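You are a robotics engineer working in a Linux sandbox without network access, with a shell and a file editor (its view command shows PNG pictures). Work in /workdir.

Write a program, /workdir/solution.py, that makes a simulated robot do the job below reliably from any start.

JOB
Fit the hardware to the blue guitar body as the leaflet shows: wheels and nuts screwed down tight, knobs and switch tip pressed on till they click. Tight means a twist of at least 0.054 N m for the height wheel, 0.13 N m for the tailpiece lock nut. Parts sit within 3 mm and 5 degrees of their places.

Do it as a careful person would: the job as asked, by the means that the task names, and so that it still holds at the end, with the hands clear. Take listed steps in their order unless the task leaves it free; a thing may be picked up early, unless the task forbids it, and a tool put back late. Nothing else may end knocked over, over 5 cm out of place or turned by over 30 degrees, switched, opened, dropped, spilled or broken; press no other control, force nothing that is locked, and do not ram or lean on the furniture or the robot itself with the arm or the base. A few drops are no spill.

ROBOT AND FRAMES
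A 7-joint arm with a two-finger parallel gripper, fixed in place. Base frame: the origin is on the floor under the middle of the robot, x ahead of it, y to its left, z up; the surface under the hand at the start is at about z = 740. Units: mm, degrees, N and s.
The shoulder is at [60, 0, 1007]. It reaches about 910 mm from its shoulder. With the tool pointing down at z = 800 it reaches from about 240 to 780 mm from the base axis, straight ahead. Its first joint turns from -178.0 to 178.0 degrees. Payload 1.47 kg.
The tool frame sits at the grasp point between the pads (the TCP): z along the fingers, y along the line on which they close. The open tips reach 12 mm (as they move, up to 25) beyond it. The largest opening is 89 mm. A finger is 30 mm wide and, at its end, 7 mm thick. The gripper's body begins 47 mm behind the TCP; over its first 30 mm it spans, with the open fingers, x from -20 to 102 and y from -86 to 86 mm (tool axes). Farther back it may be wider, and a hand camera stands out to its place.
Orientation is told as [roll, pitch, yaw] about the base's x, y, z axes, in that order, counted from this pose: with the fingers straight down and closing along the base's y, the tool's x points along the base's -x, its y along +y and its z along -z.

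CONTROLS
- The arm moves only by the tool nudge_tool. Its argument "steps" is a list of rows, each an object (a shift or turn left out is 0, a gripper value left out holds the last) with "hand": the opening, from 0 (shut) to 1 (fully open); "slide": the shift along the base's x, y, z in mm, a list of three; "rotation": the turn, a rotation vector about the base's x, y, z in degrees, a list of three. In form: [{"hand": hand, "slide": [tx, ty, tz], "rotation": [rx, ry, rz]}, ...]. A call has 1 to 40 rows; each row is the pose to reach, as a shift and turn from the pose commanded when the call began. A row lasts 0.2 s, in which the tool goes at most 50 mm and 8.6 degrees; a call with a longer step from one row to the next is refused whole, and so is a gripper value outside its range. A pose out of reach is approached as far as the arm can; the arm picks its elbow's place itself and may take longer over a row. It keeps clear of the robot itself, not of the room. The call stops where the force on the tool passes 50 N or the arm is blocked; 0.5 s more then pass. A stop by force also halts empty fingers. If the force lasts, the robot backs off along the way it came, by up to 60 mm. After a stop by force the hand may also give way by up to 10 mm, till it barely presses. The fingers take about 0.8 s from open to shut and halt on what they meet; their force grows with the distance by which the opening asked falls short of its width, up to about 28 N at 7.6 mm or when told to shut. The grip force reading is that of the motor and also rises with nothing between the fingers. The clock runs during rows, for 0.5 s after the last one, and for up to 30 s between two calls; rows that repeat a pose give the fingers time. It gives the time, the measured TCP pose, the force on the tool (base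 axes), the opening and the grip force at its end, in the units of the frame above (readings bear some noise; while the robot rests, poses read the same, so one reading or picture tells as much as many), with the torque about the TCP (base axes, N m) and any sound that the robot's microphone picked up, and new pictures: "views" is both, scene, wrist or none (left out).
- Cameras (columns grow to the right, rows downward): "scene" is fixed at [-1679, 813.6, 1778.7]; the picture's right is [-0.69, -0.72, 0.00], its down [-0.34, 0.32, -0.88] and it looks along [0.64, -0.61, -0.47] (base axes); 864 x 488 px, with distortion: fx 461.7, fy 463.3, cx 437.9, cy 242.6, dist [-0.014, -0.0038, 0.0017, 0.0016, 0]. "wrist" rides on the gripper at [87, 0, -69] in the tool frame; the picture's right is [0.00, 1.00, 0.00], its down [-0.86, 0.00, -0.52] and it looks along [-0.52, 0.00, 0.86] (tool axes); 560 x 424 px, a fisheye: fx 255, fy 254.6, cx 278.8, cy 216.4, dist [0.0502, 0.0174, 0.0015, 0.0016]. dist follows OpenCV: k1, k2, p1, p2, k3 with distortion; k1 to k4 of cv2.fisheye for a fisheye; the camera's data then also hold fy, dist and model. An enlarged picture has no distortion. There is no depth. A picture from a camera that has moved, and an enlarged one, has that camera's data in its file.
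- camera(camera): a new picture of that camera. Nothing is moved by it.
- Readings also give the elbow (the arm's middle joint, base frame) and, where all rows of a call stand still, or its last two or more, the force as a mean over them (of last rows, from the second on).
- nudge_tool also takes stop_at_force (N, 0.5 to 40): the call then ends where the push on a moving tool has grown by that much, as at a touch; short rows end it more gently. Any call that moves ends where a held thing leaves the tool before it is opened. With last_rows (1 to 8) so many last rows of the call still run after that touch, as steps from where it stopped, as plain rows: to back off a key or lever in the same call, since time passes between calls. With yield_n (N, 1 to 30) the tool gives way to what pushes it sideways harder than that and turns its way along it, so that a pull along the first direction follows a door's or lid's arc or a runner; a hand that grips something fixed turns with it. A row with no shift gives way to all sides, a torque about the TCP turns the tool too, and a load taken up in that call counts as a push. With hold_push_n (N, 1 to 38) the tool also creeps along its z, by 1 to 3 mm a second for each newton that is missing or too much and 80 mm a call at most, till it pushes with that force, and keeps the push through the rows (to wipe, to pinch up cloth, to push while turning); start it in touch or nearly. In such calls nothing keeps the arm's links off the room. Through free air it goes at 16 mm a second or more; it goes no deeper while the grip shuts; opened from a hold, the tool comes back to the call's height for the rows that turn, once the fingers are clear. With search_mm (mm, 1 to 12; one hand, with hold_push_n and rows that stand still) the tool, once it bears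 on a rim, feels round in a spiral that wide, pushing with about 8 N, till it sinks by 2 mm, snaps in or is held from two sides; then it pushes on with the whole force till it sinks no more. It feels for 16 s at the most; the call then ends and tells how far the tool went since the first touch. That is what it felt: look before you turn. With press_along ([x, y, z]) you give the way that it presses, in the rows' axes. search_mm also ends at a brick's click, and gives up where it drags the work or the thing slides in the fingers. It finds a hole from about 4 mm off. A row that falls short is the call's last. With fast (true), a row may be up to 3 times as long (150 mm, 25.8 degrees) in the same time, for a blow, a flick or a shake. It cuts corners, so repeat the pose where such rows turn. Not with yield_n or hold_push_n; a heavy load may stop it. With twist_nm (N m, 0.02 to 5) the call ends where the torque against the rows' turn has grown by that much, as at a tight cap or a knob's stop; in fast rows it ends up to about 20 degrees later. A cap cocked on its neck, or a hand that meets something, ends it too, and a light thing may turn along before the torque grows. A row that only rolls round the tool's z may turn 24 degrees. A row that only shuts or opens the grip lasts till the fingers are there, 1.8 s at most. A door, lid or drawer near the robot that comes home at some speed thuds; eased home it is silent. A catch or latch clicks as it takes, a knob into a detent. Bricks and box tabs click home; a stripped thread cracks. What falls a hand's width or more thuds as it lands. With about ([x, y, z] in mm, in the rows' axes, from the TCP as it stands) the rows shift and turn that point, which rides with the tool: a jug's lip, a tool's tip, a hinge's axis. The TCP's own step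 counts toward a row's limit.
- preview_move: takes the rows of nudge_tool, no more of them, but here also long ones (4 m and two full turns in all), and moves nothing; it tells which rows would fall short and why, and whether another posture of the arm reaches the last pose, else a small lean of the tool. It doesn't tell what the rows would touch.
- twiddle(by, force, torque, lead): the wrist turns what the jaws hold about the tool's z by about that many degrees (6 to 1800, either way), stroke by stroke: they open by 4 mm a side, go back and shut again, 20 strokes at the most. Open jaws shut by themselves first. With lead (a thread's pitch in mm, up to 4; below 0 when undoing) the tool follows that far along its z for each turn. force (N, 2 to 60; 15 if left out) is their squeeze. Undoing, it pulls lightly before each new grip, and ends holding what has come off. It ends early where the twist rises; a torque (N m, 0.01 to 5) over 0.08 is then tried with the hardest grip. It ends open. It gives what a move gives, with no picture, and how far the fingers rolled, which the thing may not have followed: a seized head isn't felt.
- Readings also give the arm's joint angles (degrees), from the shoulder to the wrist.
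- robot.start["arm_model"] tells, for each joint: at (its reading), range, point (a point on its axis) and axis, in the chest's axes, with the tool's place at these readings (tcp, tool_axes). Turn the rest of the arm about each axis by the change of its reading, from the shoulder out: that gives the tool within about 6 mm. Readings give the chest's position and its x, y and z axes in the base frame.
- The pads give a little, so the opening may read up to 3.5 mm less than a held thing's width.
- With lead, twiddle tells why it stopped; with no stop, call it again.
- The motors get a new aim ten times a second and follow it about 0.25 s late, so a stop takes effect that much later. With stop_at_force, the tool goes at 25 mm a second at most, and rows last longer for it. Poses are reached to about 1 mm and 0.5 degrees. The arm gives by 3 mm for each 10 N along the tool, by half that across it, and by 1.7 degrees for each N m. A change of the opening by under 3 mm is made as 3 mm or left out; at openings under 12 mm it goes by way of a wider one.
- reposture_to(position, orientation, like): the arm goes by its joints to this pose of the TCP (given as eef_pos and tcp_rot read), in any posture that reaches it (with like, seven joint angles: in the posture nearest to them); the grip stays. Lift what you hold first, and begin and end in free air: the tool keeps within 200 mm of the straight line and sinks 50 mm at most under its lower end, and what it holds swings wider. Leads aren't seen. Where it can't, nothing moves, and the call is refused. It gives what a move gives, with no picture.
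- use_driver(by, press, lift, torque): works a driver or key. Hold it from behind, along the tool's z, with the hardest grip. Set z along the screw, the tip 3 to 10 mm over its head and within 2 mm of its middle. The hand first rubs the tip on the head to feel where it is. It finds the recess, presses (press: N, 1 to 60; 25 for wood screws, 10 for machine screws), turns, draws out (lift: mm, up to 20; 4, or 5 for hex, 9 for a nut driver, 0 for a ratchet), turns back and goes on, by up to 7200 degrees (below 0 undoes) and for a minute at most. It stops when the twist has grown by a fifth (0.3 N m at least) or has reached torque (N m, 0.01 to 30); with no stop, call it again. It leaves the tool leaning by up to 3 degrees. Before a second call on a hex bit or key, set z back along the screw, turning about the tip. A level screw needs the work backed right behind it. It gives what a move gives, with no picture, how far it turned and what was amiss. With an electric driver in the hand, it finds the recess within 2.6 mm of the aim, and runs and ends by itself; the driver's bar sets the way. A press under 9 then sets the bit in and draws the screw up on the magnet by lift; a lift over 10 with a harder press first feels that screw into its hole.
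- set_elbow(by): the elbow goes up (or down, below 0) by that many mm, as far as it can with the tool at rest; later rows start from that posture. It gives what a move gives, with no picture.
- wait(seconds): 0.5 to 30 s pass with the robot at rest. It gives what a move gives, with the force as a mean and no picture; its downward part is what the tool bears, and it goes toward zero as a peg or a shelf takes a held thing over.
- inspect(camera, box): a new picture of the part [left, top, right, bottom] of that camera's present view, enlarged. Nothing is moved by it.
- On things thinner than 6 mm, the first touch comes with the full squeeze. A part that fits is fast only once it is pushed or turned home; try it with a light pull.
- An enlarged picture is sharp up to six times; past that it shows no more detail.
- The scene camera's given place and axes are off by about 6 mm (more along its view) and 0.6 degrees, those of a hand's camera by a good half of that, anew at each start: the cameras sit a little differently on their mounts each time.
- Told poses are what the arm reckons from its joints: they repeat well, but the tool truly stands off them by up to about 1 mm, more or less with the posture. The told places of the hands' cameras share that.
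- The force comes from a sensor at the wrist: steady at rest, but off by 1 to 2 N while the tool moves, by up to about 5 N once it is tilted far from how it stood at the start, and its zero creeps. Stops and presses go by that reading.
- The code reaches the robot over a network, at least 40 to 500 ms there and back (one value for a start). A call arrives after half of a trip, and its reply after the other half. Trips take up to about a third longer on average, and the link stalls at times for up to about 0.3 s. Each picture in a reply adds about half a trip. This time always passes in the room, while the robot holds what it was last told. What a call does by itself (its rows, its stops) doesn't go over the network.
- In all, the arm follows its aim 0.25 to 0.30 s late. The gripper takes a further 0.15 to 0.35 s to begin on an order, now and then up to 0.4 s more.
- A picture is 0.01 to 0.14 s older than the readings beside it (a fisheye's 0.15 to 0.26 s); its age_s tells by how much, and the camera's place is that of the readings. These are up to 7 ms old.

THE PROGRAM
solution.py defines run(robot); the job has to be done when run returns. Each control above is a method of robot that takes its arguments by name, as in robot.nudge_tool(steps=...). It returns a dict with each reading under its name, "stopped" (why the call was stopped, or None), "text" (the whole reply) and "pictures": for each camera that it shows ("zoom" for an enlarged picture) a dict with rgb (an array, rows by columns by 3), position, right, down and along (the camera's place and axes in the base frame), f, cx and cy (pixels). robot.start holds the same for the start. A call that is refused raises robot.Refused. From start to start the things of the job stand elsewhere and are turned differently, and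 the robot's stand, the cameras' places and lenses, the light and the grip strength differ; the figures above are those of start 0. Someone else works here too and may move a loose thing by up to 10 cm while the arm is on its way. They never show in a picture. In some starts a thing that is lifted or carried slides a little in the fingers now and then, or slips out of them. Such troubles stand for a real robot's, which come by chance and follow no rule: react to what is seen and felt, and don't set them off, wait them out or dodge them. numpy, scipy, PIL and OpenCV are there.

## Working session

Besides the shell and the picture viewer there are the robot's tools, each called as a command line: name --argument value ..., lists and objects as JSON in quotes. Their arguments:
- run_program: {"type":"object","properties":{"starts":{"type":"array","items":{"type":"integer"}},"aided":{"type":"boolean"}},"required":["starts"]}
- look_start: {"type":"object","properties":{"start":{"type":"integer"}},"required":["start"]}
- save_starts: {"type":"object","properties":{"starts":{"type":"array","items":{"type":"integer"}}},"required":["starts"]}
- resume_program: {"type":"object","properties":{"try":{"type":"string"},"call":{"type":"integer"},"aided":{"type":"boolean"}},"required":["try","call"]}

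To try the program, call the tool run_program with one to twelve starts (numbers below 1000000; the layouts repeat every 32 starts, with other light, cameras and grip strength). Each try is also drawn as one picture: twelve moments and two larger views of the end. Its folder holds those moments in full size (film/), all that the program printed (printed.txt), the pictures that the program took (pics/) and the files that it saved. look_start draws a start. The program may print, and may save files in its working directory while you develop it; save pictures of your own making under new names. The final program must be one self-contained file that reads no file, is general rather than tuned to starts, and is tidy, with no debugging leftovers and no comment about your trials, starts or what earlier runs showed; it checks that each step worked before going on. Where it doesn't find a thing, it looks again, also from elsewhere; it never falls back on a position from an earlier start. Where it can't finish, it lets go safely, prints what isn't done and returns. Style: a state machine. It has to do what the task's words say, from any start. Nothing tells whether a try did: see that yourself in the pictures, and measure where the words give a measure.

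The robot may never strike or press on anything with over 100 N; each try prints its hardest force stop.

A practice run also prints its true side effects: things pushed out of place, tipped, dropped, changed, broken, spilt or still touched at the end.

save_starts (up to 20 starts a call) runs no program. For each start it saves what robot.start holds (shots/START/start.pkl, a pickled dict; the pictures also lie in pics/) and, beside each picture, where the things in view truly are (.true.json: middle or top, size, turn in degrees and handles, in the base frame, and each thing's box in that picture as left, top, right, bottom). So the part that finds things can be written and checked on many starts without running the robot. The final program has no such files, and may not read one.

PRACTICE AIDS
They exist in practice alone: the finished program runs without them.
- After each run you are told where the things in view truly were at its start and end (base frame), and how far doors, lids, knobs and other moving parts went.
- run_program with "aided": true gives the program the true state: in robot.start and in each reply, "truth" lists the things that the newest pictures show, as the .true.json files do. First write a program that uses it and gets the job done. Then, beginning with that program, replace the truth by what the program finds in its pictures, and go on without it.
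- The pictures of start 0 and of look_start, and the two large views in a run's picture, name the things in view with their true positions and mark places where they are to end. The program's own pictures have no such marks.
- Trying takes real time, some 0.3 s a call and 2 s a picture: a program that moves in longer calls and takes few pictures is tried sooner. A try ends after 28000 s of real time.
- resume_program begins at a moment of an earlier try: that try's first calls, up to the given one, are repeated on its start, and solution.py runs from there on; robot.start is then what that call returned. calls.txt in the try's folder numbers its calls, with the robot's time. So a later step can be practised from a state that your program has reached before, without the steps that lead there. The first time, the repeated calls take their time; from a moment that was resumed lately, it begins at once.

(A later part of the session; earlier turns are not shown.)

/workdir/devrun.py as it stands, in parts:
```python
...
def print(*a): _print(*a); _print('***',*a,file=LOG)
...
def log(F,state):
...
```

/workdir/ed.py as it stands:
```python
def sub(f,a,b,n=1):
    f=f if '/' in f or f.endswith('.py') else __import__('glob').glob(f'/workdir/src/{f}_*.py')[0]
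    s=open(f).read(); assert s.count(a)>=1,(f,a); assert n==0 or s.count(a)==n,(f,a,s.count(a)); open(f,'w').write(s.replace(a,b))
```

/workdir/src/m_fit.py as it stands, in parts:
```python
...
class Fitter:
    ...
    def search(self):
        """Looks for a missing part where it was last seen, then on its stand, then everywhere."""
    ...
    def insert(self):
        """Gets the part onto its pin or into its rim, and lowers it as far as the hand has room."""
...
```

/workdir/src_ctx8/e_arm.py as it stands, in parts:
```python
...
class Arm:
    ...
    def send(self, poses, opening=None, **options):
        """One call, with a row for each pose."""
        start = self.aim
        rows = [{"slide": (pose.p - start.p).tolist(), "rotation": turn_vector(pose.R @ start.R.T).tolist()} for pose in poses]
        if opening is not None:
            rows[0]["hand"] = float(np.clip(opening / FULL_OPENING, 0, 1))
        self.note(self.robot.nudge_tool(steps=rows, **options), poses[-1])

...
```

```bash
cd /workdir && grep -h -e "!!" runs/030_start*/log.txt | sed 's/!! [0-9]*//' | cut -c1-100 | sed 's/row [0-9]*/row N/' | sort | uniq -c | sort -rn | head -20; for s in 160 161 162 163 165 166 169 170 171 173 174 175; do echo "== $s"; grep -B3 -h "left the tool" runs/030_start$s/log.txt | grep -e "^\[" -e "!!" | cut -c1-100; done
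```

```text
     43    heard: snap
      6    stopped in row N: the held thing left the tool; the commanded pose is now the measured one
      1    heard: thud, thud
== 160
[524 1778s] HOVER black humbucker
  !! 525 stopped in row 4: the held thing left the tool; the commanded pose is now the measured one
== 161
== 162
== 163
== 165
== 166
[211 598s] HOVER height wheel
  !! 212 stopped in row 5: the held thing left the tool; the commanded pose is now the measured one
[287 844s] PICK height wheel
  !! 293 stopped in row 11: the held thing left the tool; the commanded pose is now the measured one
[493 1520s] RESTAGE lock nut
  !! 494 heard: thud, thud
  !! 494 stopped in row 7: the held thing left the tool; the commanded pose is now the measured one
== 169
== 170
== 171
== 173
[383 1119s] HOVER lock nut
  !! 384 stopped in row 16: the held thing left the tool; the commanded pose is now the measured one
== 174
== 175
[707 2080s] HOVER black knob
  !! 708 stopped in row 6: the held thing left the tool; the commanded pose is now the measured one
```

```bash
cd /workdir && t(){ awk -v a=$2 -v b=$3 '$1>=a && $1<=b' runs/030_start$1/trace.txt | sed 's/nudge_tool //; s/; the commanded.*//' | cut -c1-215; echo; }; t 160 521 526; t 166 208 212; t 166 290 293; t 166 490 494;  t 173 381 384; t 175 705 708; t 174 273 279
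```

```text
521 1770.7 PICK black humbucker (20, None, [-0.0, 0.0, -28.9], [0.0, 0.0, 0.0]) 2.5 -> [209.1, 610.8, 796.3] [-0.1, -0.2, -55.3] F [0.1, -0.2, -0.3] w 47.2 j [1.3, -1.2, -47.7] 
522 1772.7 PICK black humbucker (6, None, [0.0, -0.0, -2.9], [0.0, 0.0, 0.0]) 2.5 -> [209.2, 610.8, 793.4] [-0.1, -0.2, -55.3] F [0.3, -0.7, -0.3] w 47.2 j [1.3, -1.2, -47.6] 
523 1774.4 PICK black humbucker (3, 0.0, [0.0, 0.0, 0.0], [0.0, 0.0, 0.0]) -> [209.3, 610.9, 793.5] [-0.1, -0.2, -55.3] F [0.4, -0.6, -0.4] w 37.9 j [1.3, -1.2, -47.7] 
524 1777.8 PICK black humbucker (13, None, [0.0, 0.0, 32.0], [0.0, 0.0, 0.0]) 12 -> [209.7, 610.7, 825.4] [-0.1, -0.2, -55.3] F [0.3, -0.5, -1.6] w 37.9 j [1.7, -1.4, -47.6] 
525 1779.7 HOVER black humbucker (15, None, [152.3, -286.1, 42.8], [-0.1, -0.0, -79.5]) -> [243.4, 546.1, 850.2] [-0.1, -0.1, -73.4] F [0.5, -0.5, -0.2] w 0.0 j [-3.9, 2.3, -36.6] stopped in row 4: the held thing le
526 1781.7 LOCATE black humbucker (5, None, [8.9, -9.3, 32.6], [0.1, -0.1, 3.9]) -> [252.3, 536.4, 882.8] [0.1, 0.0, -69.5] F [0.4, -0.4, -0.3] w 0.0 j [-3.3, 1.5, -41.2] 

208 590.9 PICK height wheel (20, None, [0.0, -0.0, -29.1], [0.0, 0.0, 0.0]) 2.5 -> [531.4, -20.1, 791.0] [-0.1, 0.0, 179.5] F [0.5, -0.8, -0.2] w 26.4 j [10.1, -4.9, 1.6] 
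209 592.9 PICK height wheel (7, None, [-0.0, -0.0, -3.0], [0.0, 0.0, 0.0]) 2.5 -> [531.2, -20.2, 787.6] [-0.1, 0.0, 179.5] F [0.4, -0.9, -0.1] w 26.4 j [10.1, -5.1, 1.7] 
210 594.6 PICK height wheel (3, 0.0, [0.0, 0.0, 0.0], [0.0, 0.0, 0.0]) -> [531.3, -20.1, 787.6] [-0.1, 0.0, 179.5] F [0.4, -0.9, -0.1] w 18.0 j [10.1, -5.1, 1.7] 
211 597.8 PICK height wheel (13, None, [-0.0, -0.1, 32.0], [0.0, 0.0, 0.0]) 12 -> [531.0, -20.7, 820.3] [-0.1, 0.0, 179.5] F [0.6, -0.7, -0.2] w 18.0 j [10.6, -3.6, 0.6] 
212 599.8 HOVER height wheel (12, None, [-41.4, 270.7, 39.6], [0.0, -0.0, 27.2]) -> [514.3, 90.3, 839.2] [0.1, 0.0, -169.5] F [0.4, -1.1, 0.1] w 0.0 j [16.6, -4.3, 3.9] stopped in row 5: the held thing left the tool

290 851.4 PICK height wheel (20, None, [0.0, 0.0, -29.0], [0.0, 0.0, 0.0]) 2.5 -> [614.1, 65.0, 782.6] [-0.2, 0.0, -177.8] F [0.5, -1.2, -0.3] w 26.8 j [-3.9, 3.3, 2.2] 
291 853.2 PICK height wheel (6, None, [0.0, 0.0, -2.9], [0.0, 0.0, 0.0]) 2.5 -> [614.4, 65.1, 779.9] [-0.2, 0.0, -177.8] F [0.7, -1.1, -0.3] w 26.8 j [-3.9, 3.3, 2.2] 
292 855.3 PICK height wheel (3, 0.0, [0.0, 0.0, 0.0], [0.0, 0.0, 0.0]) -> [614.3, 65.2, 780.5] [-0.2, 0.0, -177.8] F [0.4, -1.4, -0.5] w 16.8 j [-3.9, 3.3, 2.2] 
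293 857.9 PICK height wheel (13, None, [0.0, -0.1, 32.0], [0.0, 0.0, 0.0]) 12 -> [614.4, 65.2, 805.7] [-0.2, 0.1, -177.8] F [0.7, -1.1, -0.3] w 0.0 j [-4.0, 3.0, 2.4] stopped in row 11: the held thing left the tool;

490 1513.4 PICK lock nut (20, None, [-0.4, 0.1, -29.1], [0.0, 0.0, 0.0]) 2.5 -> [358.1, 28.2, 772.1] [0.9, -10.1, 87.9] F [0.3, -0.9, 0.0] w 25.6 j [-3.1, 23.5, 72.9] 
491 1515.4 PICK lock nut (7, None, [-0.1, -0.0, -3.0], [0.0, 0.0, 0.0]) 2.5 -> [358.2, 28.1, 769.0] [0.8, -10.1, 87.8] F [0.4, -0.9, -0.3] w 25.6 j [-3.1, 24.3, 72.3] 
492 1517.1 PICK lock nut (3, 0.0, [0.0, 0.0, 0.0], [0.0, 0.0, 0.0]) -> [358.1, 28.0, 769.0] [0.8, -10.1, 87.8] F [0.4, -0.9, -0.3] w 15.6 j [-3.1, 24.3, 72.3] 
493 1520.3 PICK lock nut (13, None, [0.4, -0.0, 32.0], [0.0, 0.0, 0.0]) 12 -> [358.2, 28.1, 800.8] [0.8, -10.1, 87.8] F [0.1, -0.7, -0.6] w 15.6 j [-2.4, 18.3, 77.4] 
494 1522.6 RESTAGE lock nut (32, None, [246.6, 26.5, 13.9], [-24.5, -88.9, 127.9]) -> [404.2, 33.5, 838.4] [-12.9, -13.5, 117.9] F [0.2, -0.6, -0.6] w 0.0 j [-11.0, 27.7, 39.1] stopped in row 7: the held thing left 

381 1114.0 PICK lock nut (7, None, [-0.0, 0.1, -3.1], [0.0, 0.0, 0.0]) 2.5 -> [504.9, -253.3, 780.6] [0.0, -0.1, 87.5] F [-0.2, 0.2, -0.2] w 25.2 j [11.2, -7.5, 68.1] 
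382 1115.6 PICK lock nut (3, 0.0, [0.0, 0.0, 0.0], [0.0, 0.0, 0.0]) -> [504.9, -253.3, 780.6] [0.0, -0.1, 87.5] F [-0.1, 0.2, -0.2] w 16.8 j [11.2, -7.5, 68.1] 
383 1118.8 PICK lock nut (13, None, [0.0, 0.0, 32.0], [0.0, 0.0, 0.0]) 12 -> [504.5, -253.7, 812.3] [0.0, -0.1, 87.5] F [-0.1, 0.0, -0.3] w 16.8 j [11.6, -6.0, 67.0] 
384 1122.7 HOVER lock nut (19, None, [121.4, 141.0, 54.6], [-0.0, 0.1, 72.7]) -> [613.6, -126.9, 865.1] [0.3, 0.0, 152.6] F [0.0, -0.1, -0.2] w 0.0 j [26.5, -14.6, 24.1] stopped in row 16: the held thing left the to

705 2075.0 PICK black knob (6, None, [-0.1, 0.1, -2.9], [0.0, 0.0, 0.0]) 2.5 -> [699.9, 166.5, 781.5] [-0.1, 0.2, -167.4] F [-0.3, 1.0, -0.5] w 34.0 j [4.4, -3.9, 4.0] 
706 2076.7 PICK black knob (3, 0.0, [0.0, 0.0, 0.0], [0.0, 0.0, 0.0]) -> [699.8, 166.5, 781.4] [-0.1, 0.2, -166.9] F [-0.2, 0.8, -0.6] w 24.9 j [4.5, -4.0, 3.5] 
707 2079.9 PICK black knob (13, None, [0.0, -0.1, 32.0], [0.0, 0.0, 0.0]) 12 -> [699.5, 167.0, 813.1] [-0.1, 0.2, -166.9] F [-0.5, 1.1, -0.5] w 24.9 j [4.6, -3.8, 3.5] 
708 2082.0 HOVER black knob (10, None, [-211.3, 14.6, 44.2], [0.1, -0.1, 13.1]) -> [544.4, 176.9, 847.9] [0.1, 0.3, -157.5] F [-0.3, 0.8, -0.8] w 0.0 j [8.6, -3.6, 0.2] stopped in row 6: the held thing left the tool

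274 849.7 PICK height wheel (20, None, [0.0, -0.0, -29.0], [0.0, 0.0, 0.0]) 2.5 -> [359.6, -394.8, 789.5] [-0.1, -0.3, 121.0] F [-0.2, -0.5, 0.1] w 26.7 j [-28.5, 17.7, -6.4] 
275 851.9 PICK height wheel (7, None, [0.0, 0.0, -3.0], [0.0, 0.0, 0.0]) 2.5 -> [359.6, -394.5, 786.4] [-0.1, -0.3, 121.0] F [0.0, -0.3, 0.0] w 26.7 j [-28.3, 18.0, -6.6] 
276 853.6 PICK height wheel (3, 0.0, [0.0, 0.0, 0.0], [0.0, 0.0, 0.0]) -> [359.6, -394.5, 786.3] [-0.1, -0.3, 121.0] F [-0.1, -0.2, 0.0] w 16.7 j [-28.3, 18.0, -6.6] 
277 857.0 PICK height wheel (13, None, [-0.0, -0.0, 32.0], [0.0, 0.0, 0.0]) 12 -> [359.9, -394.3, 818.9] [-0.1, -0.3, 121.0] F [-0.1, -0.2, -0.3] w 16.7 j [-30.3, 14.6, -4.2] 
278 860.4 HOVER height wheel (12, None, [88.3, 275.7, 40.0], [0.1, 0.1, 45.3]) -> [448.2, -118.3, 858.5] [-0.1, 0.0, 166.1] F [-0.2, -0.2, 0.0] w 14.3 j [-15.1, -0.9, -2.3] 
```

```bash
cd /workdir && for k in "height wheel" spacer "lock nut" "switch ring" "switch tip"; do echo "== $k"; for s in 160 161 162 163 165 166 169 170 171 173 174 175; do ./lg2 030_start$s 400 | grep "PICK $k" | grep -o "gripped [0-9.]*" | awk '{printf "%s ",$2}'; echo -n "| "; done; echo; done; ./py t_show.py 030_start174 272 281; cat t_show.py
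```

```text
== height wheel
18.10 18.10 | 16.80 17.90 | 16.80 18.00 | 17.60 16.80 18.00 | 17.20 18.00 | 18.00 16.80 16.40 16.80 16.80 18.00 | 16.80 17.60 | 17.90 17.90 | 16.60 16.60 | 18.10 18.10 | 18.00 16.70 | 17.70 18.10 | 
== spacer
12.50 12.70 | 12.80 12.80 | 12.90 12.90 | 13.20 12.80 | 12.10 12.30 | 12.80 12.80 | 12.00 12.00 | 12.80 12.80 | 13.10 12.80 | 12.00 12.80 | 12.70 12.70 | 12.70 12.70 | 
== lock nut
16.80 15.50 | | 16.80 15.90 15.60 | 15.60 15.60 15.90 | 16.50 16.50 | 15.90 15.60 16.40 15.60 | 16.80 15.60 16.40 | 16.60 16.60 | 16.60 16.30 | 16.80 16.80 16.80 | | 16.70 16.30 | 
== switch ring
34.00 | | 33.90 | 34.00 | 33.70 | | 2.00 31.20 0.00 0.00 0.00 0.00 0.00 0.00 0.00 | 33.60 | 33.30 | 33.60 | | 33.60 | 
== switch tip
9.70 9.20 | | 9.60 9.60 9.30 | 15.90 9.60 | 9.70 | | | 9.30 9.60 | 9.60 9.30 | 16.00 9.70 | | 9.10 | 
2
from devs import *
import sys
# t_show.py run lo hi [run lo hi ...] : pictures taken in calls lo..hi
a=sys.argv[1:]; ims=[]; lab=[]
for run,lo,hi in zip(a[::3],a[1::3],a[2::3]):
    for s in data(run)['shots']:
        if int(lo)<=s['call']<=int(hi): ims.append(s['rgb']); lab.append(f"{run[-3:]} {s['call']} {s['tag']}")
n=len(ims); cols=3 if n<=6 else 4 if n<=12 else 6
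montage(ims,cols,'/tmp/o.png',min(1,1200/560/cols),lab); print(n)
```

```bash
cd /workdir && ./py t_show.py 030_start174 272 290 030_start169 754 764; sed -n 1,400p runs/030_start169/trace.txt | awk '$1>=748 && $1<=762' | head -0; awk '$1>=748 && $1<=762' runs/030_start169/trace.txt | sed 's/nudge_tool //; s/; the commanded.*//' | cut -c1-215; ./lg2 030_start169 300 | grep -B2 -A1 "755 2442"
```

```text
6
749 2432.0 LOCATE switch ring (10, None, [131.4, -194.5, -44.6], [0.0, -0.0, -16.0]) -> [388.8, -289.6, 878.3] [0.0, 0.1, 138.6] F [0.1, 0.3, -0.4] w 88.8 j [-18.7, 0.5, -0.3] 
751 2436.4 LOCATE switch ring (14, None, [-94.3, 37.1, 0.1], [0.0, 0.0, 49.7]) -> [295.1, -252.1, 879.2] [0.2, 0.0, -171.7] F [-0.1, 0.1, 0.0] w 88.8 j [-23.5, -10.0, -47.4] 
752 2437.7 LOCATE switch ring set_elbow 300 -> [295.2, -252.2, 879.2] [0.2, 0.0, -171.7] F [0.0, 0.1, 0.0] w 88.8 j [-23.5, -10.0, -47.4] 
754 2442.2 LOCATE switch ring (15, None, [-21.8, -35.2, -0.1], [0.1, -0.0, -61.7]) -> [272.8, -287.8, 878.6] [-0.1, 0.1, 126.8] F [0.0, 0.1, -0.2] w 88.8 j [-19.4, -6.6, 4.7] 
756 2446.4 PICK switch ring (8, 0.48368953880764903, [113.4, -27.2, -62.2], [0.0, 0.0, 15.8]) -> [386.4, -314.7, 816.9] [0.0, -0.3, 142.6] F [0.0, 0.0, -0.2] w 43.2 j [-15.9, 4.8, -10.1] 
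758 2452.1 PICK switch ring (20, None, [0.0, -0.0, -29.1], [0.0, 0.0, 0.0]) 2.5 -> [386.7, -314.9, 786.9] [0.0, -0.3, 142.6] F [-0.2, -0.1, -0.3] w 43.2 j [-15.0, 7.0, -11.6] 
759 2454.4 PICK switch ring (6, None, [-0.0, 0.0, -2.9], [0.0, 0.0, 0.0]) 2.5 -> [386.8, -314.8, 785.1] [0.0, -0.3, 142.6] F [-0.1, 0.3, -0.1] w 43.2 j [-15.0, 7.2, -11.7] 
760 2456.5 PICK switch ring (3, 0.0, [0.0, 0.0, 0.0], [0.0, 0.0, 0.0]) -> [394.7, -307.7, 790.1] [-1.0, 0.1, 143.3] F [8.5, 12.9, 10.0] w 2.0 j [-14.1, 8.2, -12.5] 
761 2459.1 RECOVER switch ring (3, 0.48368953880764903, [0.0, 0.0, 0.0], [0.0, 0.0, 0.0]) -> [395.0, -308.2, 790.2] [-1.1, 0.1, 143.3] F [0.0, 0.4, -0.2] w 42.8 j [-14.1, 8.3, -12.6] 
762 2462.6 RECOVER switch ring (13, None, [-0.4, -0.5, 32.0], [0.0, 0.0, 0.0]) 12 -> [385.9, -314.8, 816.7] [-0.1, -0.3, 142.4] F [-0.2, -0.1, -0.2] w 42.8 j [-16.0, 4.9, -10.1] 
[736 2400s] PRESS black knob | press touch 3.22 | !! 739 heard: snap | press 20 2.12 [-0.5 0.2 0.8] 1 |
[741 2416s] CHECK black knob | check 0.76 3 seat [ 0.37 -0. -0.05] 0.17 0 | plan [ 398.9 -100.7 9.2] T0 true [-0.5 -1.2 -0.9] 0 |
[755 2442s] PICK switch ring | bg [ 0.2 0.13 -0. ] 0.94 220.50 | gripped 2.00 of 34.00 F [ 8.5 12.9 10. ] lean 0.00 moved [7.9 7.1 5. ] |*** Trouble in PICK: the jaws shut to 2.0 mm, not to the width of the switch ring |
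[760 2456s] RECOVER switch ring | plan [388. -96.7 15.3] T89 true [-0.5 -1.1 0.1] 90 |
```

View /tmp/o.png

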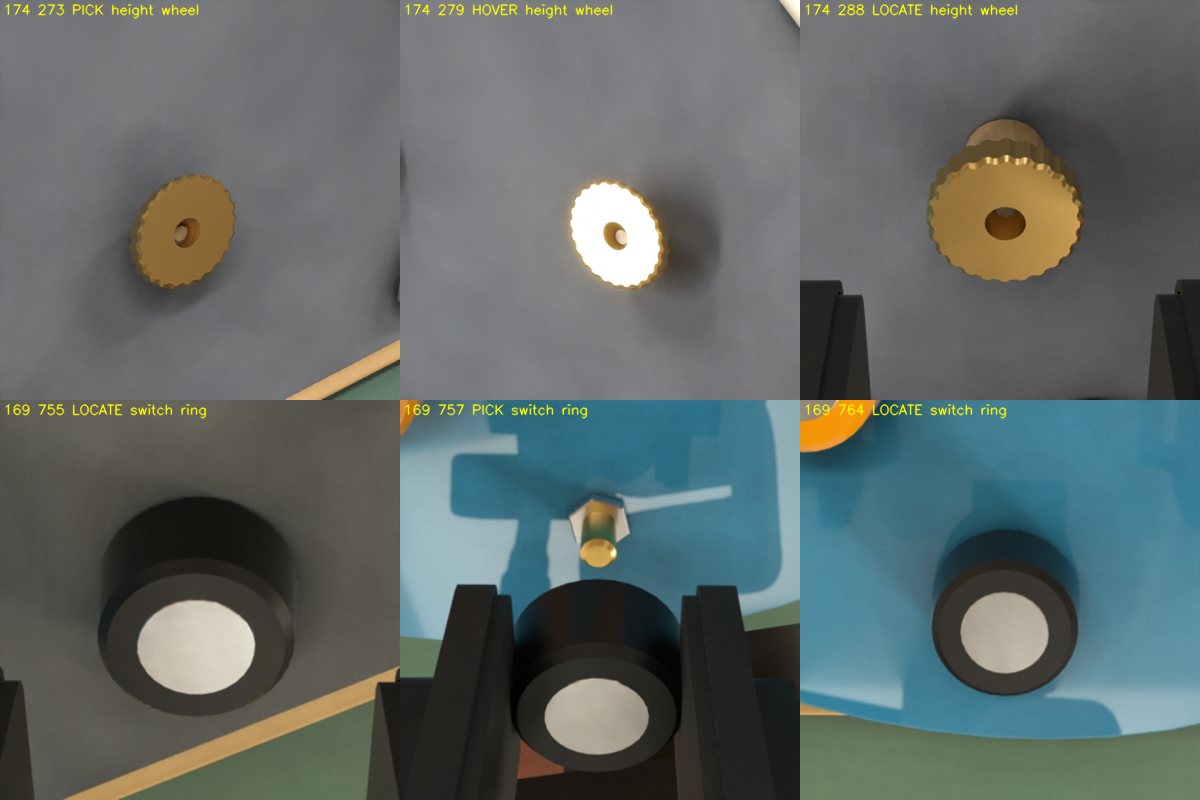

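```bash
cd /workdir && ls runs/030_start174/pics | sed -n '1,6p;130,140p'; grep -n "def data" -A14 dev.py
```

```text
000_scene.json
000_scene.png
000_wrist.json
000_wrist.png
004_zoom.json
004_zoom.png
184_zoom.png
187_zoom.json
187_zoom.png
190_zoom.json
190_zoom.png
193_zoom.json
193_zoom.png
197_zoom.json
197_zoom.png
200_zoom.json
200_zoom.png
22:def data(run):
23-    f=sorted(glob.glob(f'/workdir/runs/{run}/data.pkl' if 'start' in run else f'/workdir/runs/{run}*/data.pkl'))[-1]
24-    d=pickle.load(open(f,'rb'))
25-    fs=sorted((p for p in glob.glob(os.path.dirname(f)+'/pics/*.png') if 'scene' not in p),key=lambda f:int(os.path.basename(f).split('_')[0]))
26-    class Lazy(dict):
27-        def __getitem__(s,k): return np.array(Image.open(dict.__getitem__(s,'file')).convert('RGB')) if k=='rgb' else dict.__getitem__(s,k)
28-    if d['shots'][0]['rgb'] is None: d['shots']=[Lazy(s,file=p) for s,p in zip(d['shots'],fs)]
29-    else:
30-        for s in d['shots']: s['rgb']=cv2.imdecode(s['rgb'],1)
31-    return d
```

```bash
cd /workdir && python3 - <<'E'
import sys; sys.path.insert(0,'/workdir')
from ed import sub
sub('dev.py',"if 'scene' not in p),key","if 'scene' not in p and ('zoom' in p or os.path.basename(p).startswith('000') or int(os.path.basename(f.split('/runs/')[1][:3]))<30)),key")
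E
./py t_show.py 030_start174 272 290 030_start169 754 764
```

```text
6
```

View /tmp/o.png

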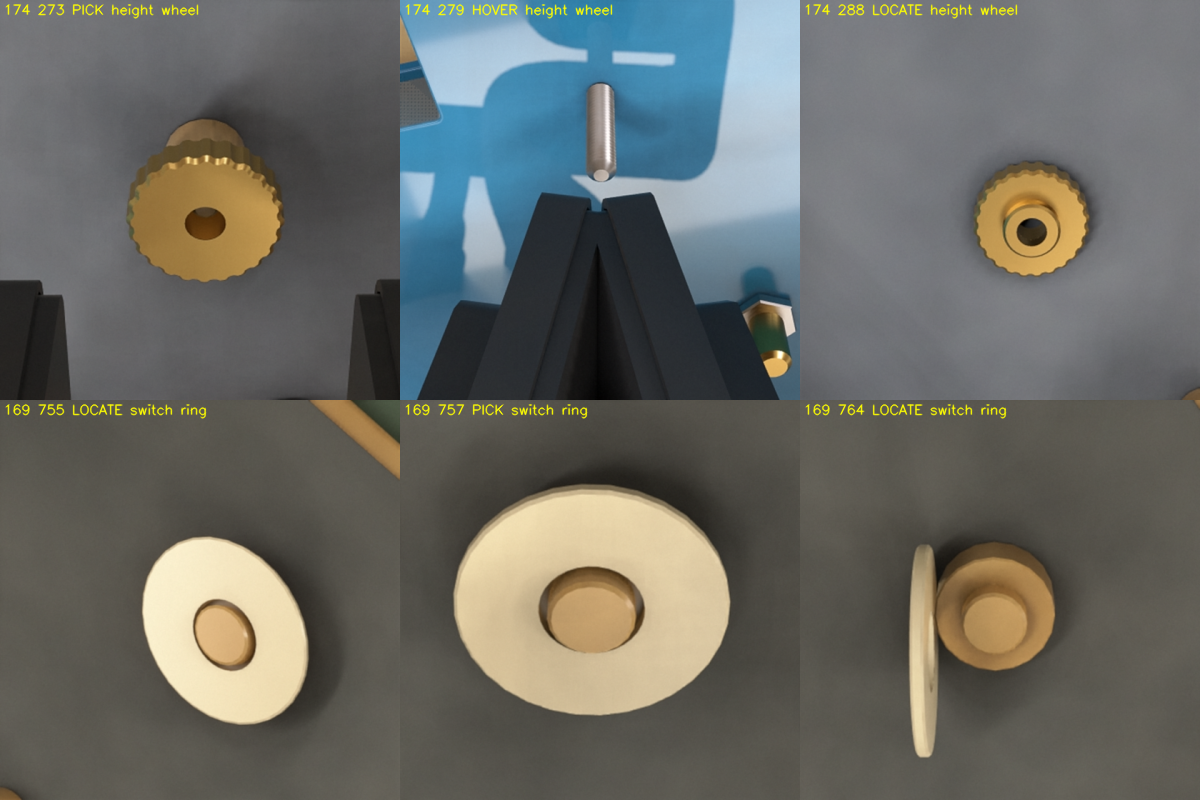

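```bash
cd /workdir && for s in 160 162 163 165 170 171 173 175; do echo "== $s"; ./lg2 030_start$s 2000 | grep "SCREW" | sed 's/np.float64//g; s/twiddle 3.00 [0-9.]* None [0-9.]* [-0-9.]* |//g; s/\[[0-9]* [0-9]*s\] CHECK.*//; s/[()]//g; s/SCREW //; s/height //; s/lock //' | cut -c1-520; done
```

```text
== 160
[233 670s] wheel |  twiddle 1.13 0.44 TQ 364.00 16.00 | yaw -37.0, 797.0 pull [0.0] 0.01 [0.0, 0.23, 0.25, 0.18] 0.00 | yaw -39.0, 797.0
[275 848s] wheel |  twiddle 1.15 0.46 TQ 380.00 5.80 | yaw -73.0, 797.0 pull [-0.01] -0.01 [0.31, 0.21, 0.15, 0.06] 0.10 | yaw -73.0, 797.0
[390 1208s] nut |   twiddle 1.00 18.61 TQ 63.00 84.00 | yaw -155.0, 816.0 pull [0.0] 0.01 [0.17, 0.07, 0.03, 0.02] 0.00 | yaw -155.0, 816.0 twiddle 1.00 18.59 TQ 1.00 39.00 | yaw -155.0, 816.0 pull [0.0] 0.00 [0.15, 0.08, 0.03, -0.03] 0.00 | yaw -156.0, 816.0 twiddle 1.00 18.59 TQ 1.00 39.80 | yaw -156.0, 816.0 pull [0.01] 0.01 [0.17, 0.08, 0.05, -0.09] 0.00 | yaw -156.0, 816.0 twiddle 1.00 18.59 TQ 1.00 39.90 | yaw -156.0, 816.0 pull [0.01] 0.00 [0.16, 0.12, 0.05, -0.06] 0.10 | yaw -157.0, 816.0 twiddle 1.00 18.59
[456 1490s] nut | twiddle 1.56 19.56 TQ 1.00 4.20 | yaw -157.0, 816.0 pull [0.0] 0.01 [0.2, 0.13, 0.04, -0.01] 0.10 | yaw -158.0, 816.0
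[492 1574s] nut |   twiddle 1.00 18.67 TQ 63.00 84.70 | yaw -163.0, 816.0 pull [0.01] 0.01 [0.29, 0.23, 0.15, 0.05] 0.00 | yaw -171.0, 816.0
== 162
[212 615s] wheel |  twiddle 1.07 0.40 TQ 331.00 112.00 | yaw -57.0, 797.0 pull [-0.03] -0.03 [0.09, 0.02, -0.06, 0.12] 0.00 | yaw -60.0, 797.0
[254 789s] wheel |  twiddle 1.07 0.40 TQ 333.00 134.40 | yaw -41.0, 797.0 pull [-0.04] -0.03 [-0.03, 0.16, 0.19, 0.1] 0.00 | yaw -44.0, 797.0
[357 1109s] nut |   yaw 146.0, 816.0 pull [-0.04] -0.04 [0.09, 0.12, 0.19, 0.11] 0.10 | yaw 130.0, 816.0
[419 1366s] nut |   twiddle 1.00 18.61 TQ 63.00 88.10 | yaw -123.0, 816.0 pull [-0.04] -0.04 [0.17, 0.05, 0.04, -0.03] 0.10 | yaw -124.0, 816.0
== 163
[262 712s] wheel |  twiddle 1.13 0.44 TQ 361.00 17.50 | yaw -140.0, 797.0 pull [-0.03] -0.03 [-0.01, -0.08, 0.1, 0.21] 0.10 | yaw -144.0, 797.0
[306 886s] wheel |  twiddle 1.15 0.46 TQ 384.00 -11.60 | yaw -67.0, 797.0 pull [-0.05] -0.02 [0.17, 0.11, 0.03, -0.03] 0.10 | yaw -73.0, 797.0
[390 1152s] nut |   twiddle 1.00 18.61 TQ 62.00 79.20 | yaw 61.0, 816.0 pull [-0.03] -0.04 [0.09, 0.09, -0.02, -0.07] 0.00 | yaw 60.0, 816.0 twiddle 1.00 18.59 TQ 1.00 38.00 | yaw 60.0, 816.0 pull [-0.03] -0.03 [0.14, 0.08, 0.03, -0.04] 0.10 | yaw 59.0, 816.0 twiddle 1.00 18.59 TQ 1.00 38.70 | yaw 59.0, 816.0 pull [-0.03] -0.04 [0.15, 0.07, -0.04, -0.08] 0.10 | yaw 59.0, 816.0 twiddle 1.00 18.59 TQ 9.00 39.60 | yaw 59.0, 816.0 pull [-0.03] -0.04 [0.16, 0.08, 0.02, -0.05] 0.20 | yaw 58.0, 816.0
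[479 1484s] nut |   twiddle 1.00 18.67 TQ 81.00 88.10 | yaw -172.0, 816.0 pull [-0.04] -0.04 [0.21, 0.09, 0.04, 0.02] 0.00 | yaw -177.0, 816.0
== 165
[238 672s] wheel |  twiddle 1.13 0.44 TQ 364.00 27.00 | yaw -41.0, 797.0 pull [0.0] 0.01 [0.06, 0.0, 0.17, 0.2] 0.10 | yaw -41.0, 797.0
[282 850s] wheel |  twiddle 1.15 0.46 TQ 386.00 4.30 | yaw -23.0, 797.0 pull [-0.01] -0.01 [0.09, 0.2, 0.14, 0.09] 0.00 | yaw -27.0, 797.0
[416 1232s] nut |   twiddle 1.00 18.61 TQ 100.00 46.10 | yaw 159.0, 816.0 pull [0.0] 0.00 [0.1, 0.08, 0.07, 0.03] 0.00 | yaw 159.0, 816.0 twiddle 1.00 18.58 TQ 11.00 47.20 | yaw 159.0, 816.0 pull [0.0] 0.00 [0.15, 0.09, 0.08, 0.0] 0.10 | yaw 158.0, 816.0 twiddle 1.00 18.58 TQ 11.00 48.10 | yaw 158.0, 816.0 pull [-0.01] 0.00 [0.13, 0.09, 0.07, -0.01] 0.10 | yaw 157.0, 816.0 twiddle 1.00 18.58 TQ 11.00 49.20 | yaw 157.0, 816.0 pull [0.0] 0.00 [0.17, 0.11, 0.07, 0.03] 0.10 | yaw 156.0, 816.0 twiddle 1.00 18.57 TQ 11.0
[494 1542s] nut |   twiddle 1.00 18.67 TQ 63.00 84.00 | yaw -154.0, 816.0 pull [-0.01] 0.00 [0.06, 0.1, 0.04, -0.01] 0.10 | yaw -155.0, 816.0 twiddle 1.00 18.64 TQ 2.00 41.90 | yaw -155.0, 816.0 pull [0.0] 0.00 [0.1, 0.11, 0.06, -0.06] 0.20 | yaw -155.0, 816.0 twiddle 1.00 18.64 TQ 2.00 42.40 | yaw -156.0, 816.0 pull [0.0] 0.00 [0.14, 0.07, 0.07, 0.02] 0.00 | yaw -156.0, 816.0 twiddle 1.00 18.64 TQ 125.00 3.40 | yaw -157.0, 816.0 pull [0.0] 0.00 [0.17, 0.12, 0.08, -0.03] 0.10 | yaw -158.0, 816.0 twiddle 1.00 18.59 
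[562 1842s] nut | twiddle 1.06 19.06 TQ 153.00 1.80 | yaw -159.0, 816.0 pull [0.0] 0.00 [0.18, 0.08, 0.05, 0.04] 0.00 | yaw -160.0, 816.0 twiddle 1.00 18.84 TQ 11.00 47.10 | yaw -160.0, 816.0 pull [0.0] -0.01 [0.18, 0.08, 0.09, 0.03] 0.10 | yaw -161.0, 816.0 twiddle 1.00 18.83 None 359.00 59.80 | yaw -163.0, 816.0 pull [0.0] 0.00 [0.15, 0.12, 0.1, 0.07] 0.10 | yaw -163.0, 816.0 twiddle 1.00 18.50 TQ 11.00 52.10 | yaw -163.0, 816.0 pull [0.0] 0.00 [0.2, 0.14, 0.11, 0.01] 0.00 | yaw -164.0, 816.0
== 170
[238 739s] wheel |  twiddle 1.13 0.44 TQ 382.00 48.20 | yaw -76.0, 797.0 pull [0.0] -0.01 [0.09, 0.21, 0.22, 0.15] 0.10 | yaw -83.0, 797.0
[279 924s] wheel |  twiddle 1.15 0.46 TQ 386.00 -4.50 | yaw -66.0, 797.0 pull [0.0] -0.01 [0.24, 0.18, 0.11, 0.03] 0.10 | yaw -71.0, 797.0
[391 1285s] nut |   twiddle 1.00 18.61 TQ 63.00 79.60 | yaw -65.0, 816.0 pull [-0.02] -0.01 [0.11, 0.06, 0.01, -0.12] 0.00 | yaw -66.0, 816.0 twiddle 1.00 18.59 TQ 1.00 36.20 | yaw -66.0, 816.0 pull [-0.02] -0.02 [0.14, 0.07, 0.01, -0.08] 0.10 | yaw -66.0, 816.0 twiddle 1.00 18.59 TQ 1.00 36.60 | yaw -66.0, 816.0 pull [-0.02] -0.03 [0.08, 0.02, -0.02, -0.11] 0.10 | yaw -66.0, 816.0 twiddle 1.00 18.59 TQ 1.00 36.50 | yaw -66.0, 816.0 pull [-0.03] -0.03 [0.14, 0.08, 0.0, -0.1] 0.00 | yaw -67.0, 816.0 twiddle 1.00 18.
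[456 1572s] nut | twiddle 1.00 18.82 TQ 47.00 -8.20 | yaw -67.0, 816.0 pull [-0.02] -0.03 [0.12, 0.06, -0.01, -0.07] 0.10 | yaw -67.0, 816.0 twiddle 1.00 18.78 TQ 2.00 37.30 | yaw -67.0, 816.0 pull [-0.03] -0.01 [0.1, 0.07, 0.01, -0.06] 0.00 | yaw -68.0, 816.0 twiddle 1.00 18.78 TQ 2.00 38.00 | yaw -68.0, 816.0 pull [-0.03] -0.03 [0.11, 0.08, -0.01, -0.08] 0.10 | yaw -68.0, 816.0 twiddle 1.00 18.78 TQ 2.00 38.10 | yaw -68.0, 816.0 pull [-0.02] -0.02 [0.12, 0.08, 0.02, -0.08] 0.10 | yaw -69.0, 816.0 twiddle 1.00 18.
[552 1816s] nut |   twiddle 1.00 18.67 TQ 63.00 76.00 | yaw 30.0, 816.0 pull [-0.03] -0.03 [0.07, -0.06, -0.09, 0.17] 0.10 | yaw 29.0, 816.0
== 171
[247 652s] wheel |  twiddle 1.15 0.46 None 416.00 55.40 | yaw -31.0, 797.0 pull [0.0] 0.00 [0.02, 0.06, 0.08, 0.1] 0.10 | yaw -69.0, 797.0
[291 821s] wheel |  twiddle 1.13 0.44 TQ 355.00 24.00 | yaw -65.0, 797.0 pull [0.0] 0.00 [0.07, 0.01, 0.05, 0.27] 0.10 | yaw -67.0, 797.0
[404 1159s] nut |   twiddle 1.00 18.64 TQ 85.00 112.60 | yaw -114.0, 816.0 pull [-0.01] -0.01 [0.05, -0.01, 0.05, 0.25] 0.10 | yaw -116.0, 816.0
[442 1369s] nut |   twiddle 1.00 18.67 TQ 83.00 87.40 | yaw 135.0, 816.0 pull [0.0] 0.00 [0.24, 0.21, 0.14, 0.03] 0.10 | yaw 127.0, 816.0
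== 173
[223 614s] wheel |  twiddle 1.07 0.40 TQ 334.00 131.80 | yaw -84.0, 797.0 pull [-0.02] -0.01 [0.03, 0.17, 0.22, 0.16] 0.00 | yaw -88.0, 797.0
[266 779s] wheel | twiddle 3.00 2.50 TQ 8.00 6.50 | yaw -86.0, 800.0 pull [-0.01] -0.01 [-0.01, 0.0, 0.01, -0.01] 0.00 | yaw -118.0, 800.0  twiddle 1.10 0.42 TQ 334.00 126.50 | yaw -78.0, 797.0 pull [-0.02] -0.01 [0.12, 0.22, 0.15, 0.08] 0.10 | yaw -82.0, 797.0
[410 1168s] nut |   yaw -34.0, 816.0 pull [-0.03] -0.03 [-0.02, 0.0, 0.04, 0.05] 0.00 | yaw -66.0, 816.0 twiddle 1.00 18.56 TQ 2.00 38.90 | yaw -77.0, 816.0 pull [-0.03] -0.03 [0.17, 0.17, 0.1, 0.05] 0.00 | yaw -84.0, 816.0
[457 1382s] nut |   yaw 151.0, 816.0 pull [-0.03] -0.03 [0.05, 0.13, 0.18, 0.1] 0.00 | yaw 129.0, 816.0
== 175
[221 578s] wheel |  twiddle 1.07 0.40 TQ 336.00 135.90 | yaw -40.0, 797.0 pull [0.0] 0.00 [0.03, 0.21, 0.23, 0.17] 0.10 | yaw -43.0, 797.0
[262 746s] wheel |  twiddle 1.07 0.40 TQ 333.00 131.40 | yaw -37.0, 797.0 pull [0.0] 0.00 [0.07, 0.26, 0.19, 0.13] 0.00 | yaw -39.0, 797.0
[371 1076s] nut |  twiddle 3.00 21.50 TQ 1044.00 130.50 | yaw -80.0, 816.0 pull [0.0] 0.00 [0.19, 0.2, 0.16, 0.12] 0.10 | yaw -88.0, 816.0
[407 1275s] nut |   twiddle 1.00 18.61 TQ 64.00 95.30 | yaw -176.0, 816.0 pull [0.0] 0.01 [0.19, 0.19, 0.16, 0.11] 0.10 | yaw -178.0, 816.0
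```

```bash
cd /workdir && t(){ awk -v a=$2 -v b=$3 '$1>=a && $1<=b' runs/030_start$1/trace.txt | sed 's/nudge_tool //; s/; the commanded.*//' | cut -c1-215; echo; }; t 174 278 287; t 165 940 958; grep -n -A3 "^\[27[79] " runs/030_start174/log.txt | cut -c1-200; sed -n '275,285p' runs/030_start174/calls.txt | cut -c1-200
```

```text
278 860.4 HOVER height wheel (12, None, [88.3, 275.7, 40.0], [0.1, 0.1, 45.3]) -> [448.2, -118.3, 858.5] [-0.1, 0.0, 166.1] F [-0.2, -0.2, 0.0] w 14.3 j [-15.1, -0.9, -2.3] 
280 863.9 RESTAGE height wheel (10, None, [21.9, -217.4, -47.9], [-0.2, -0.2, -26.2]) -> [470.2, -336.2, 811.2] [0.1, 0.4, 139.9] F [-0.3, -0.3, -0.1] w 14.3 j [-22.9, 13.7, -8.7] 
281 864.9 RESTAGE height wheel set_elbow 300 -> [470.1, -335.9, 811.2] [0.1, 0.3, 139.9] F [-0.4, -0.1, 0.0] w 14.3 j [-22.9, 13.7, -8.7] 
282 869.7 RESTAGE height wheel (20, None, [-0.1, -0.0, -29.9], [0.0, 0.0, 0.0]) 2.5 -> [469.9, -336.4, 780.5] [0.1, 0.3, 140.0] F [-0.1, -0.4, 0.0] w 14.3 j [-21.4, 15.7, -10.1] 
283 871.6 RESTAGE height wheel (6, None, [0.0, 0.1, -2.9], [0.0, 0.0, 0.0]) 2.5 -> [469.8, -336.1, 778.3] [0.1, 0.3, 140.0] F [-0.1, -0.4, 0.0] w 14.3 j [-21.3, 15.8, -10.2] 
284 873.4 RESTAGE height wheel (3, 0.30033745781777277, [0.0, 0.0, 0.0], [0.0, 0.0, 0.0]) -> [469.8, -336.3, 777.5] [0.1, 0.3, 140.0] F [-0.1, -0.4, 0.0] w 27.3 j [-21.3, 15.9, -10.2] 
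285 876.8 RESTAGE height wheel (13, None, [0.0, 0.0, 32.0], [0.0, 0.0, 0.0]) 12 -> [469.8, -335.8, 810.4] [0.1, 0.4, 139.9] F [-0.1, -0.4, 0.1] w 27.3 j [-22.7, 13.6, -8.6] 
286 878.8 LOCATE height wheel (6, None, [-8.6, 7.5, 62.0], [0.2, 0.1, -0.2]) -> [461.3, -328.6, 872.0] [-0.1, -0.3, 140.0] F [-0.1, -0.4, 0.1] w 27.3 j [-24.8, 9.2, -5.8] 
287 879.9 LOCATE height wheel set_elbow 300 -> [461.3, -328.6, 872.0] [-0.1, -0.3, 140.0] F [-0.2, -0.6, 0.1] w 27.3 j [-24.8, 9.2, -5.8] 

940 2756.0 INSERT switch ring (3, 0.43307086614173224, [0.0, 0.0, 0.0], [0.0, 0.0, 0.0]) -> [299.2, 507.7, 821.9] [0.1, -0.3, -138.4] F [-1.8, -0.3, 0.5] w 38.7 j [-0.1, 0.1, 23.1] 
941 2759.3 INSERT switch ring (13, None, [-0.0, 0.0, 32.0], [0.0, 0.0, 0.0]) 12 -> [299.8, 507.5, 854.1] [0.1, -0.2, -138.4] F [-2.1, -0.4, 0.4] w 38.7 j [0.1, 0.0, 23.1] 
942 2761.5 CHECK switch ring (3, 1.0, [0.0, 0.0, 0.0], [0.0, 0.0, 0.0]) -> [299.8, 507.6, 854.1] [0.1, -0.2, -138.4] F [-2.0, -0.4, 0.3] w 88.4 j [0.1, 0.0, 23.1] 
943 2763.5 CHECK switch ring (6, None, [-11.5, -5.2, 60.5], [0.2, -0.1, -2.7]) -> [287.7, 502.1, 914.6] [0.0, -0.1, -141.1] F [-1.8, -0.1, 0.3] w 88.4 j [0.5, -0.1, 26.8] 
945 2766.0 CHECK switch ring (7, None, [-106.5, -44.6, -0.0], [0.0, -0.0, 18.4]) -> [181.2, 457.8, 914.6] [-0.1, 0.2, -122.6] F [-1.5, 0.0, 0.4] w 88.4 j [6.8, -0.6, 18.2] 
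947 2769.2 CHECK switch ring (11, None, [49.1, -45.9, -0.0], [-0.0, 0.0, -42.9]) -> [230.7, 412.0, 914.8] [-0.1, -0.2, -165.2] F [-1.9, -0.1, 0.4] w 88.4 j [3.5, 0.3, 52.4] 
949 2776.7 PICK switch tip (25, 0.2137232845894263, [243.9, -413.7, -101.9], [49.5, -33.5, 75.9]) -> [474.7, -1.8, 812.5] [0.1, 54.9, -82.5] F [-2.2, -0.1, 1.0] w 18.7 j [-117.8, 7.2, -120.6] 
950 2778.6 PICK switch tip set_elbow 300 -> [474.3, -1.8, 812.8] [0.3, 54.9, -82.4] F [-2.2, -0.1, 0.7] w 18.7 j [-174.7, 45.0, -148.9] 
952 2784.0 PICK switch tip (21, None, [-0.0, -0.0, -31.5], [0.0, 0.0, 0.0]) 2.5 -> [474.4, -2.0, 780.7] [0.1, 54.9, -82.5] F [-2.1, -0.4, 0.7] w 18.7 j [-148.3, 32.8, -142.4] 
953 2785.8 PICK switch tip (6, None, [0.0, 0.0, -2.9], [0.0, 0.0, 0.0]) 2.5 -> [474.7, -2.2, 779.8] [0.1, 54.9, -82.5] F [-2.3, -0.2, 1.3] w 18.7 j [-148.2, 32.7, -142.4] stopped in row 5: the force on the tool chan
954 2787.7 PICK switch tip (3, 0.0, [0.0, 0.0, 0.0], [0.0, 0.0, 0.0]) -> [474.7, -2.2, 779.8] [0.1, 54.9, -82.5] F [-2.4, -0.2, 0.9] w 9.7 j [-148.2, 32.7, -142.4] 
955 2791.1 PICK switch tip (13, None, [-0.0, -0.0, 32.0], [0.0, 0.0, 0.0]) 12 -> [474.5, -2.3, 811.7] [0.1, 54.9, -82.6] F [-1.8, -0.3, 0.5] w 9.7 j [-145.6, 33.1, -140.4] 
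956 2792.6 HOVER switch tip set_elbow 300 -> [474.6, -2.4, 811.6] [0.1, 54.9, -82.5] F [-2.1, -0.3, 0.6] w 9.7 j [-156.3, 38.1, -144.1] 
957 2794.1 HOVER switch tip (4, None, [0.1, -0.3, 155.3], [-0.0, -0.0, 0.0]) -> [474.1, -2.2, 966.8] [0.0, 54.8, -82.6] F [-2.1, -0.5, 0.9] w 9.7 j [-145.6, 39.8, -132.9] 

57:[277 857s] HOVER height wheel
58-  in hand [-6.1  -0.17  0.  ] 0.12 free [-6.21 -0.28  0.01] 0.00 true [-72.  -17.1 -34.8] 0
59:[279 860s] RESTAGE height wheel
60-  set down short 0.41 lean 0.00 T 0.32 [269.96 -15.25  26.18]
61-  plan [273.3 -19.8   2.9] T180 true [ 0.8 -0.7  0.7] 180
62-[294 888s] SHOVE height wheel
275 851.9 s nudge_tool
276 853.6 s nudge_tool
277 857.0 s nudge_tool
278 860.4 s nudge_tool
279 860.6 s inspect
280 863.9 s nudge_tool
281 864.9 s set_elbow
282 869.7 s nudge_tool
283 871.6 s nudge_tool
284 873.4 s nudge_tool
285 876.8 s nudge_tool
```

```bash
cd /workdir && cat > /tmp/t2.py <<'E'
import re,glob,collections,numpy as np
D=collections.defaultdict(list)
for f in sorted(glob.glob('/workdir/runs/030_*/log.txt')):
    L=open(f).read().splitlines()
    for i,l in enumerate(L):
        m=re.search(r'plan \[ *([-\d.]+) +([-\d.]+) +([-\d.]+) *\] T0',l)
        if m and i+1<len(L) and 'PICK' in L[i+1]:
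            k=L[i+1].split('PICK ')[1].split(' rss')[0]; z=float(m[3]); D[k,z<0].append(z)
for k,v in sorted(D.items()): print(k,len(v),np.round(np.percentile(v,[0,10,50,90,100]),1))
E
python3 /tmp/t2.py; grep -h -o "ground [-0-9.]* [A-Za-z]*" runs/030_*/log.txt | tr '\n' ';'; echo; grep -h -A1 "HOVER switch ring" runs/030_*/log.txt | grep "in hand" | cut -c1-140;  for s in 160 162 163 165 170 171 173 175; do ./lg2 030_start$s 600 | grep "HOVER switch ring" | sed 's/.*| poke/poke/'; done
```

```text
('amber knob', False) 18 [6.9 7.  7.4 7.8 8.2]
('amber knob', True) 3 [-5.2 -5.2 -5.2 -4.6 -4.4]
('black humbucker', False) 10 [13.2 13.2 13.7 14.3 14.6]
('black knob', False) 20 [6.8 7.1 7.5 7.8 8.2]
('black knob', True) 1 [-5.7 -5.7 -5.7 -5.7 -5.7]
('bridge', False) 14 [6.1 6.1 6.6 7.2 7.4]
('bridge', True) 3 [-6.3 -6.2 -5.9 -5.8 -5.8]
('gold humbucker', False) 12 [13.3 13.3 13.7 14.2 14.3]
('height wheel', False) 26 [ 3.3  7.4 11.4 11.7 12.2]
('lock nut', False) 19 [ 4.9  5.   5.3  5.7 49.6]
('lock nut', True) 3 [-7.7 -7.7 -7.6 -7.  -6.9]
('pickup ring', False) 18 [10.2 10.8 11.7 12.2 12.6]
('spacer', False) 24 [11.7 12.  12.2 12.6 12.8]
('switch ring', False) 16 [0.8 0.9 8.9 9.2 9.7]
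('tailpiece', False) 11 [4.4 5.  5.5 6.1 6.2]
('tailpiece', True) 3 [-7.7 -7.7 -7.5 -7.3 -7.3]
ground 0.34 True;ground -0.93 True;ground 0.04 True;ground -1.92 True;ground -1.42 True;ground 0.07 True;ground -0.95 True;ground -0.95 True;ground -0.69 False;ground -0.63 True;ground 0.16 True;ground -0.44 True;ground -0.03 True;ground -1.13 False;ground -1.12 False;
  in hand [0.13 0.03 0.  ] 0.79 free [-0.02  0.02  0.21] -0.22 true [-0.5 -0.2 -1.5] 2
  in hand [ 0.5  -0.02  0.  ] 0.82 free [ 0.48 -0.02  0.12] -0.13 true [ 1.7 -1.2 -0.7] 2
  in hand [-0.14 -0.17  0.  ] 0.82 free [ 0.03 -0.19 -0.18] -0.46 true [-1.   1.2  0.8] 2
  in hand [0.1  0.08 0.  ] 0.84 free [-0.07  0.09  0.17] 0.29 true [-0.7 -0.7  0.2] 1
  in hand [0.16 0.1  0.  ] 0.83 free [-0.18  0.09  0.39] 0.07 true [ 1.2 -0.8 -0.1] 1
  in hand [-0.18  0.06  0.  ] 0.88 free [-0.42  0.07  0.26] 0.37 true [ 0.2 -0.5  0.3] 1
  in hand [-0.08  0.11  0.  ] 0.88 free [-0.06  0.13 -0.05] 0.08 true [-0.3 -0.3  0.4] 1
  in hand [0.32 0.29 0.  ] 0.74 free [0.22 0.3  0.27] -0.69 true [-0.5 -0.6  0.7] 3
poke (0, 0) off [0.49 0.33] touch 3.36 [1.1 0.4 0. ] | lowered 3.36 room 0.50 [1.1 0.4 0. ] |
poke (0, 0) off [-0.26 0.15] touch 3.40 [-0.1 -0.7 0.6] | lowered 3.40 room 0.50 [-0.1 -0.7 0.6] |
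poke (0, 0) off [-0.1 -0.39] touch 2.92 [ 0.2 0.6 -0.3] | lowered 2.92 room 0.50 [ 0.2 0.6 -0.3] |
poke (0, 0) off [-0.16 0.12] touch 2.89 [-1.7 -0.1 0.2] | lowered 2.09 room 1.00 [-1.7 -0.2 0.3] |
poke (0, 0) off [-0.13 0.15] touch 2.67 [ 0.1 -0.2 -0.5] | lowered 2.17 room 1.00 [ 0.3 -0.1 -0.3] |
poke (0, 0) off [ 0.13 -0.46] touch 3.25 [-1.9 -0.7 -0.6] | lowered 2.35 room 1.00 [-1.6 -0.5 -0.3] |
poke (0, 0) off [0.39 0.35] touch 3.45 [ 0.5 -0.8 -0.7] | lowered 2.45 room 1.00 [ 0.4 -0.7 -0.7] |
poke (0, 0) off [-0.55 0.04] touch 5.61 [-1.1 -0.4 0.1] push 2.61 [-0.5 0.4 -0.2] | lowered 2.61 room 0.00 [-0.5 0.4 -0.2] |
```

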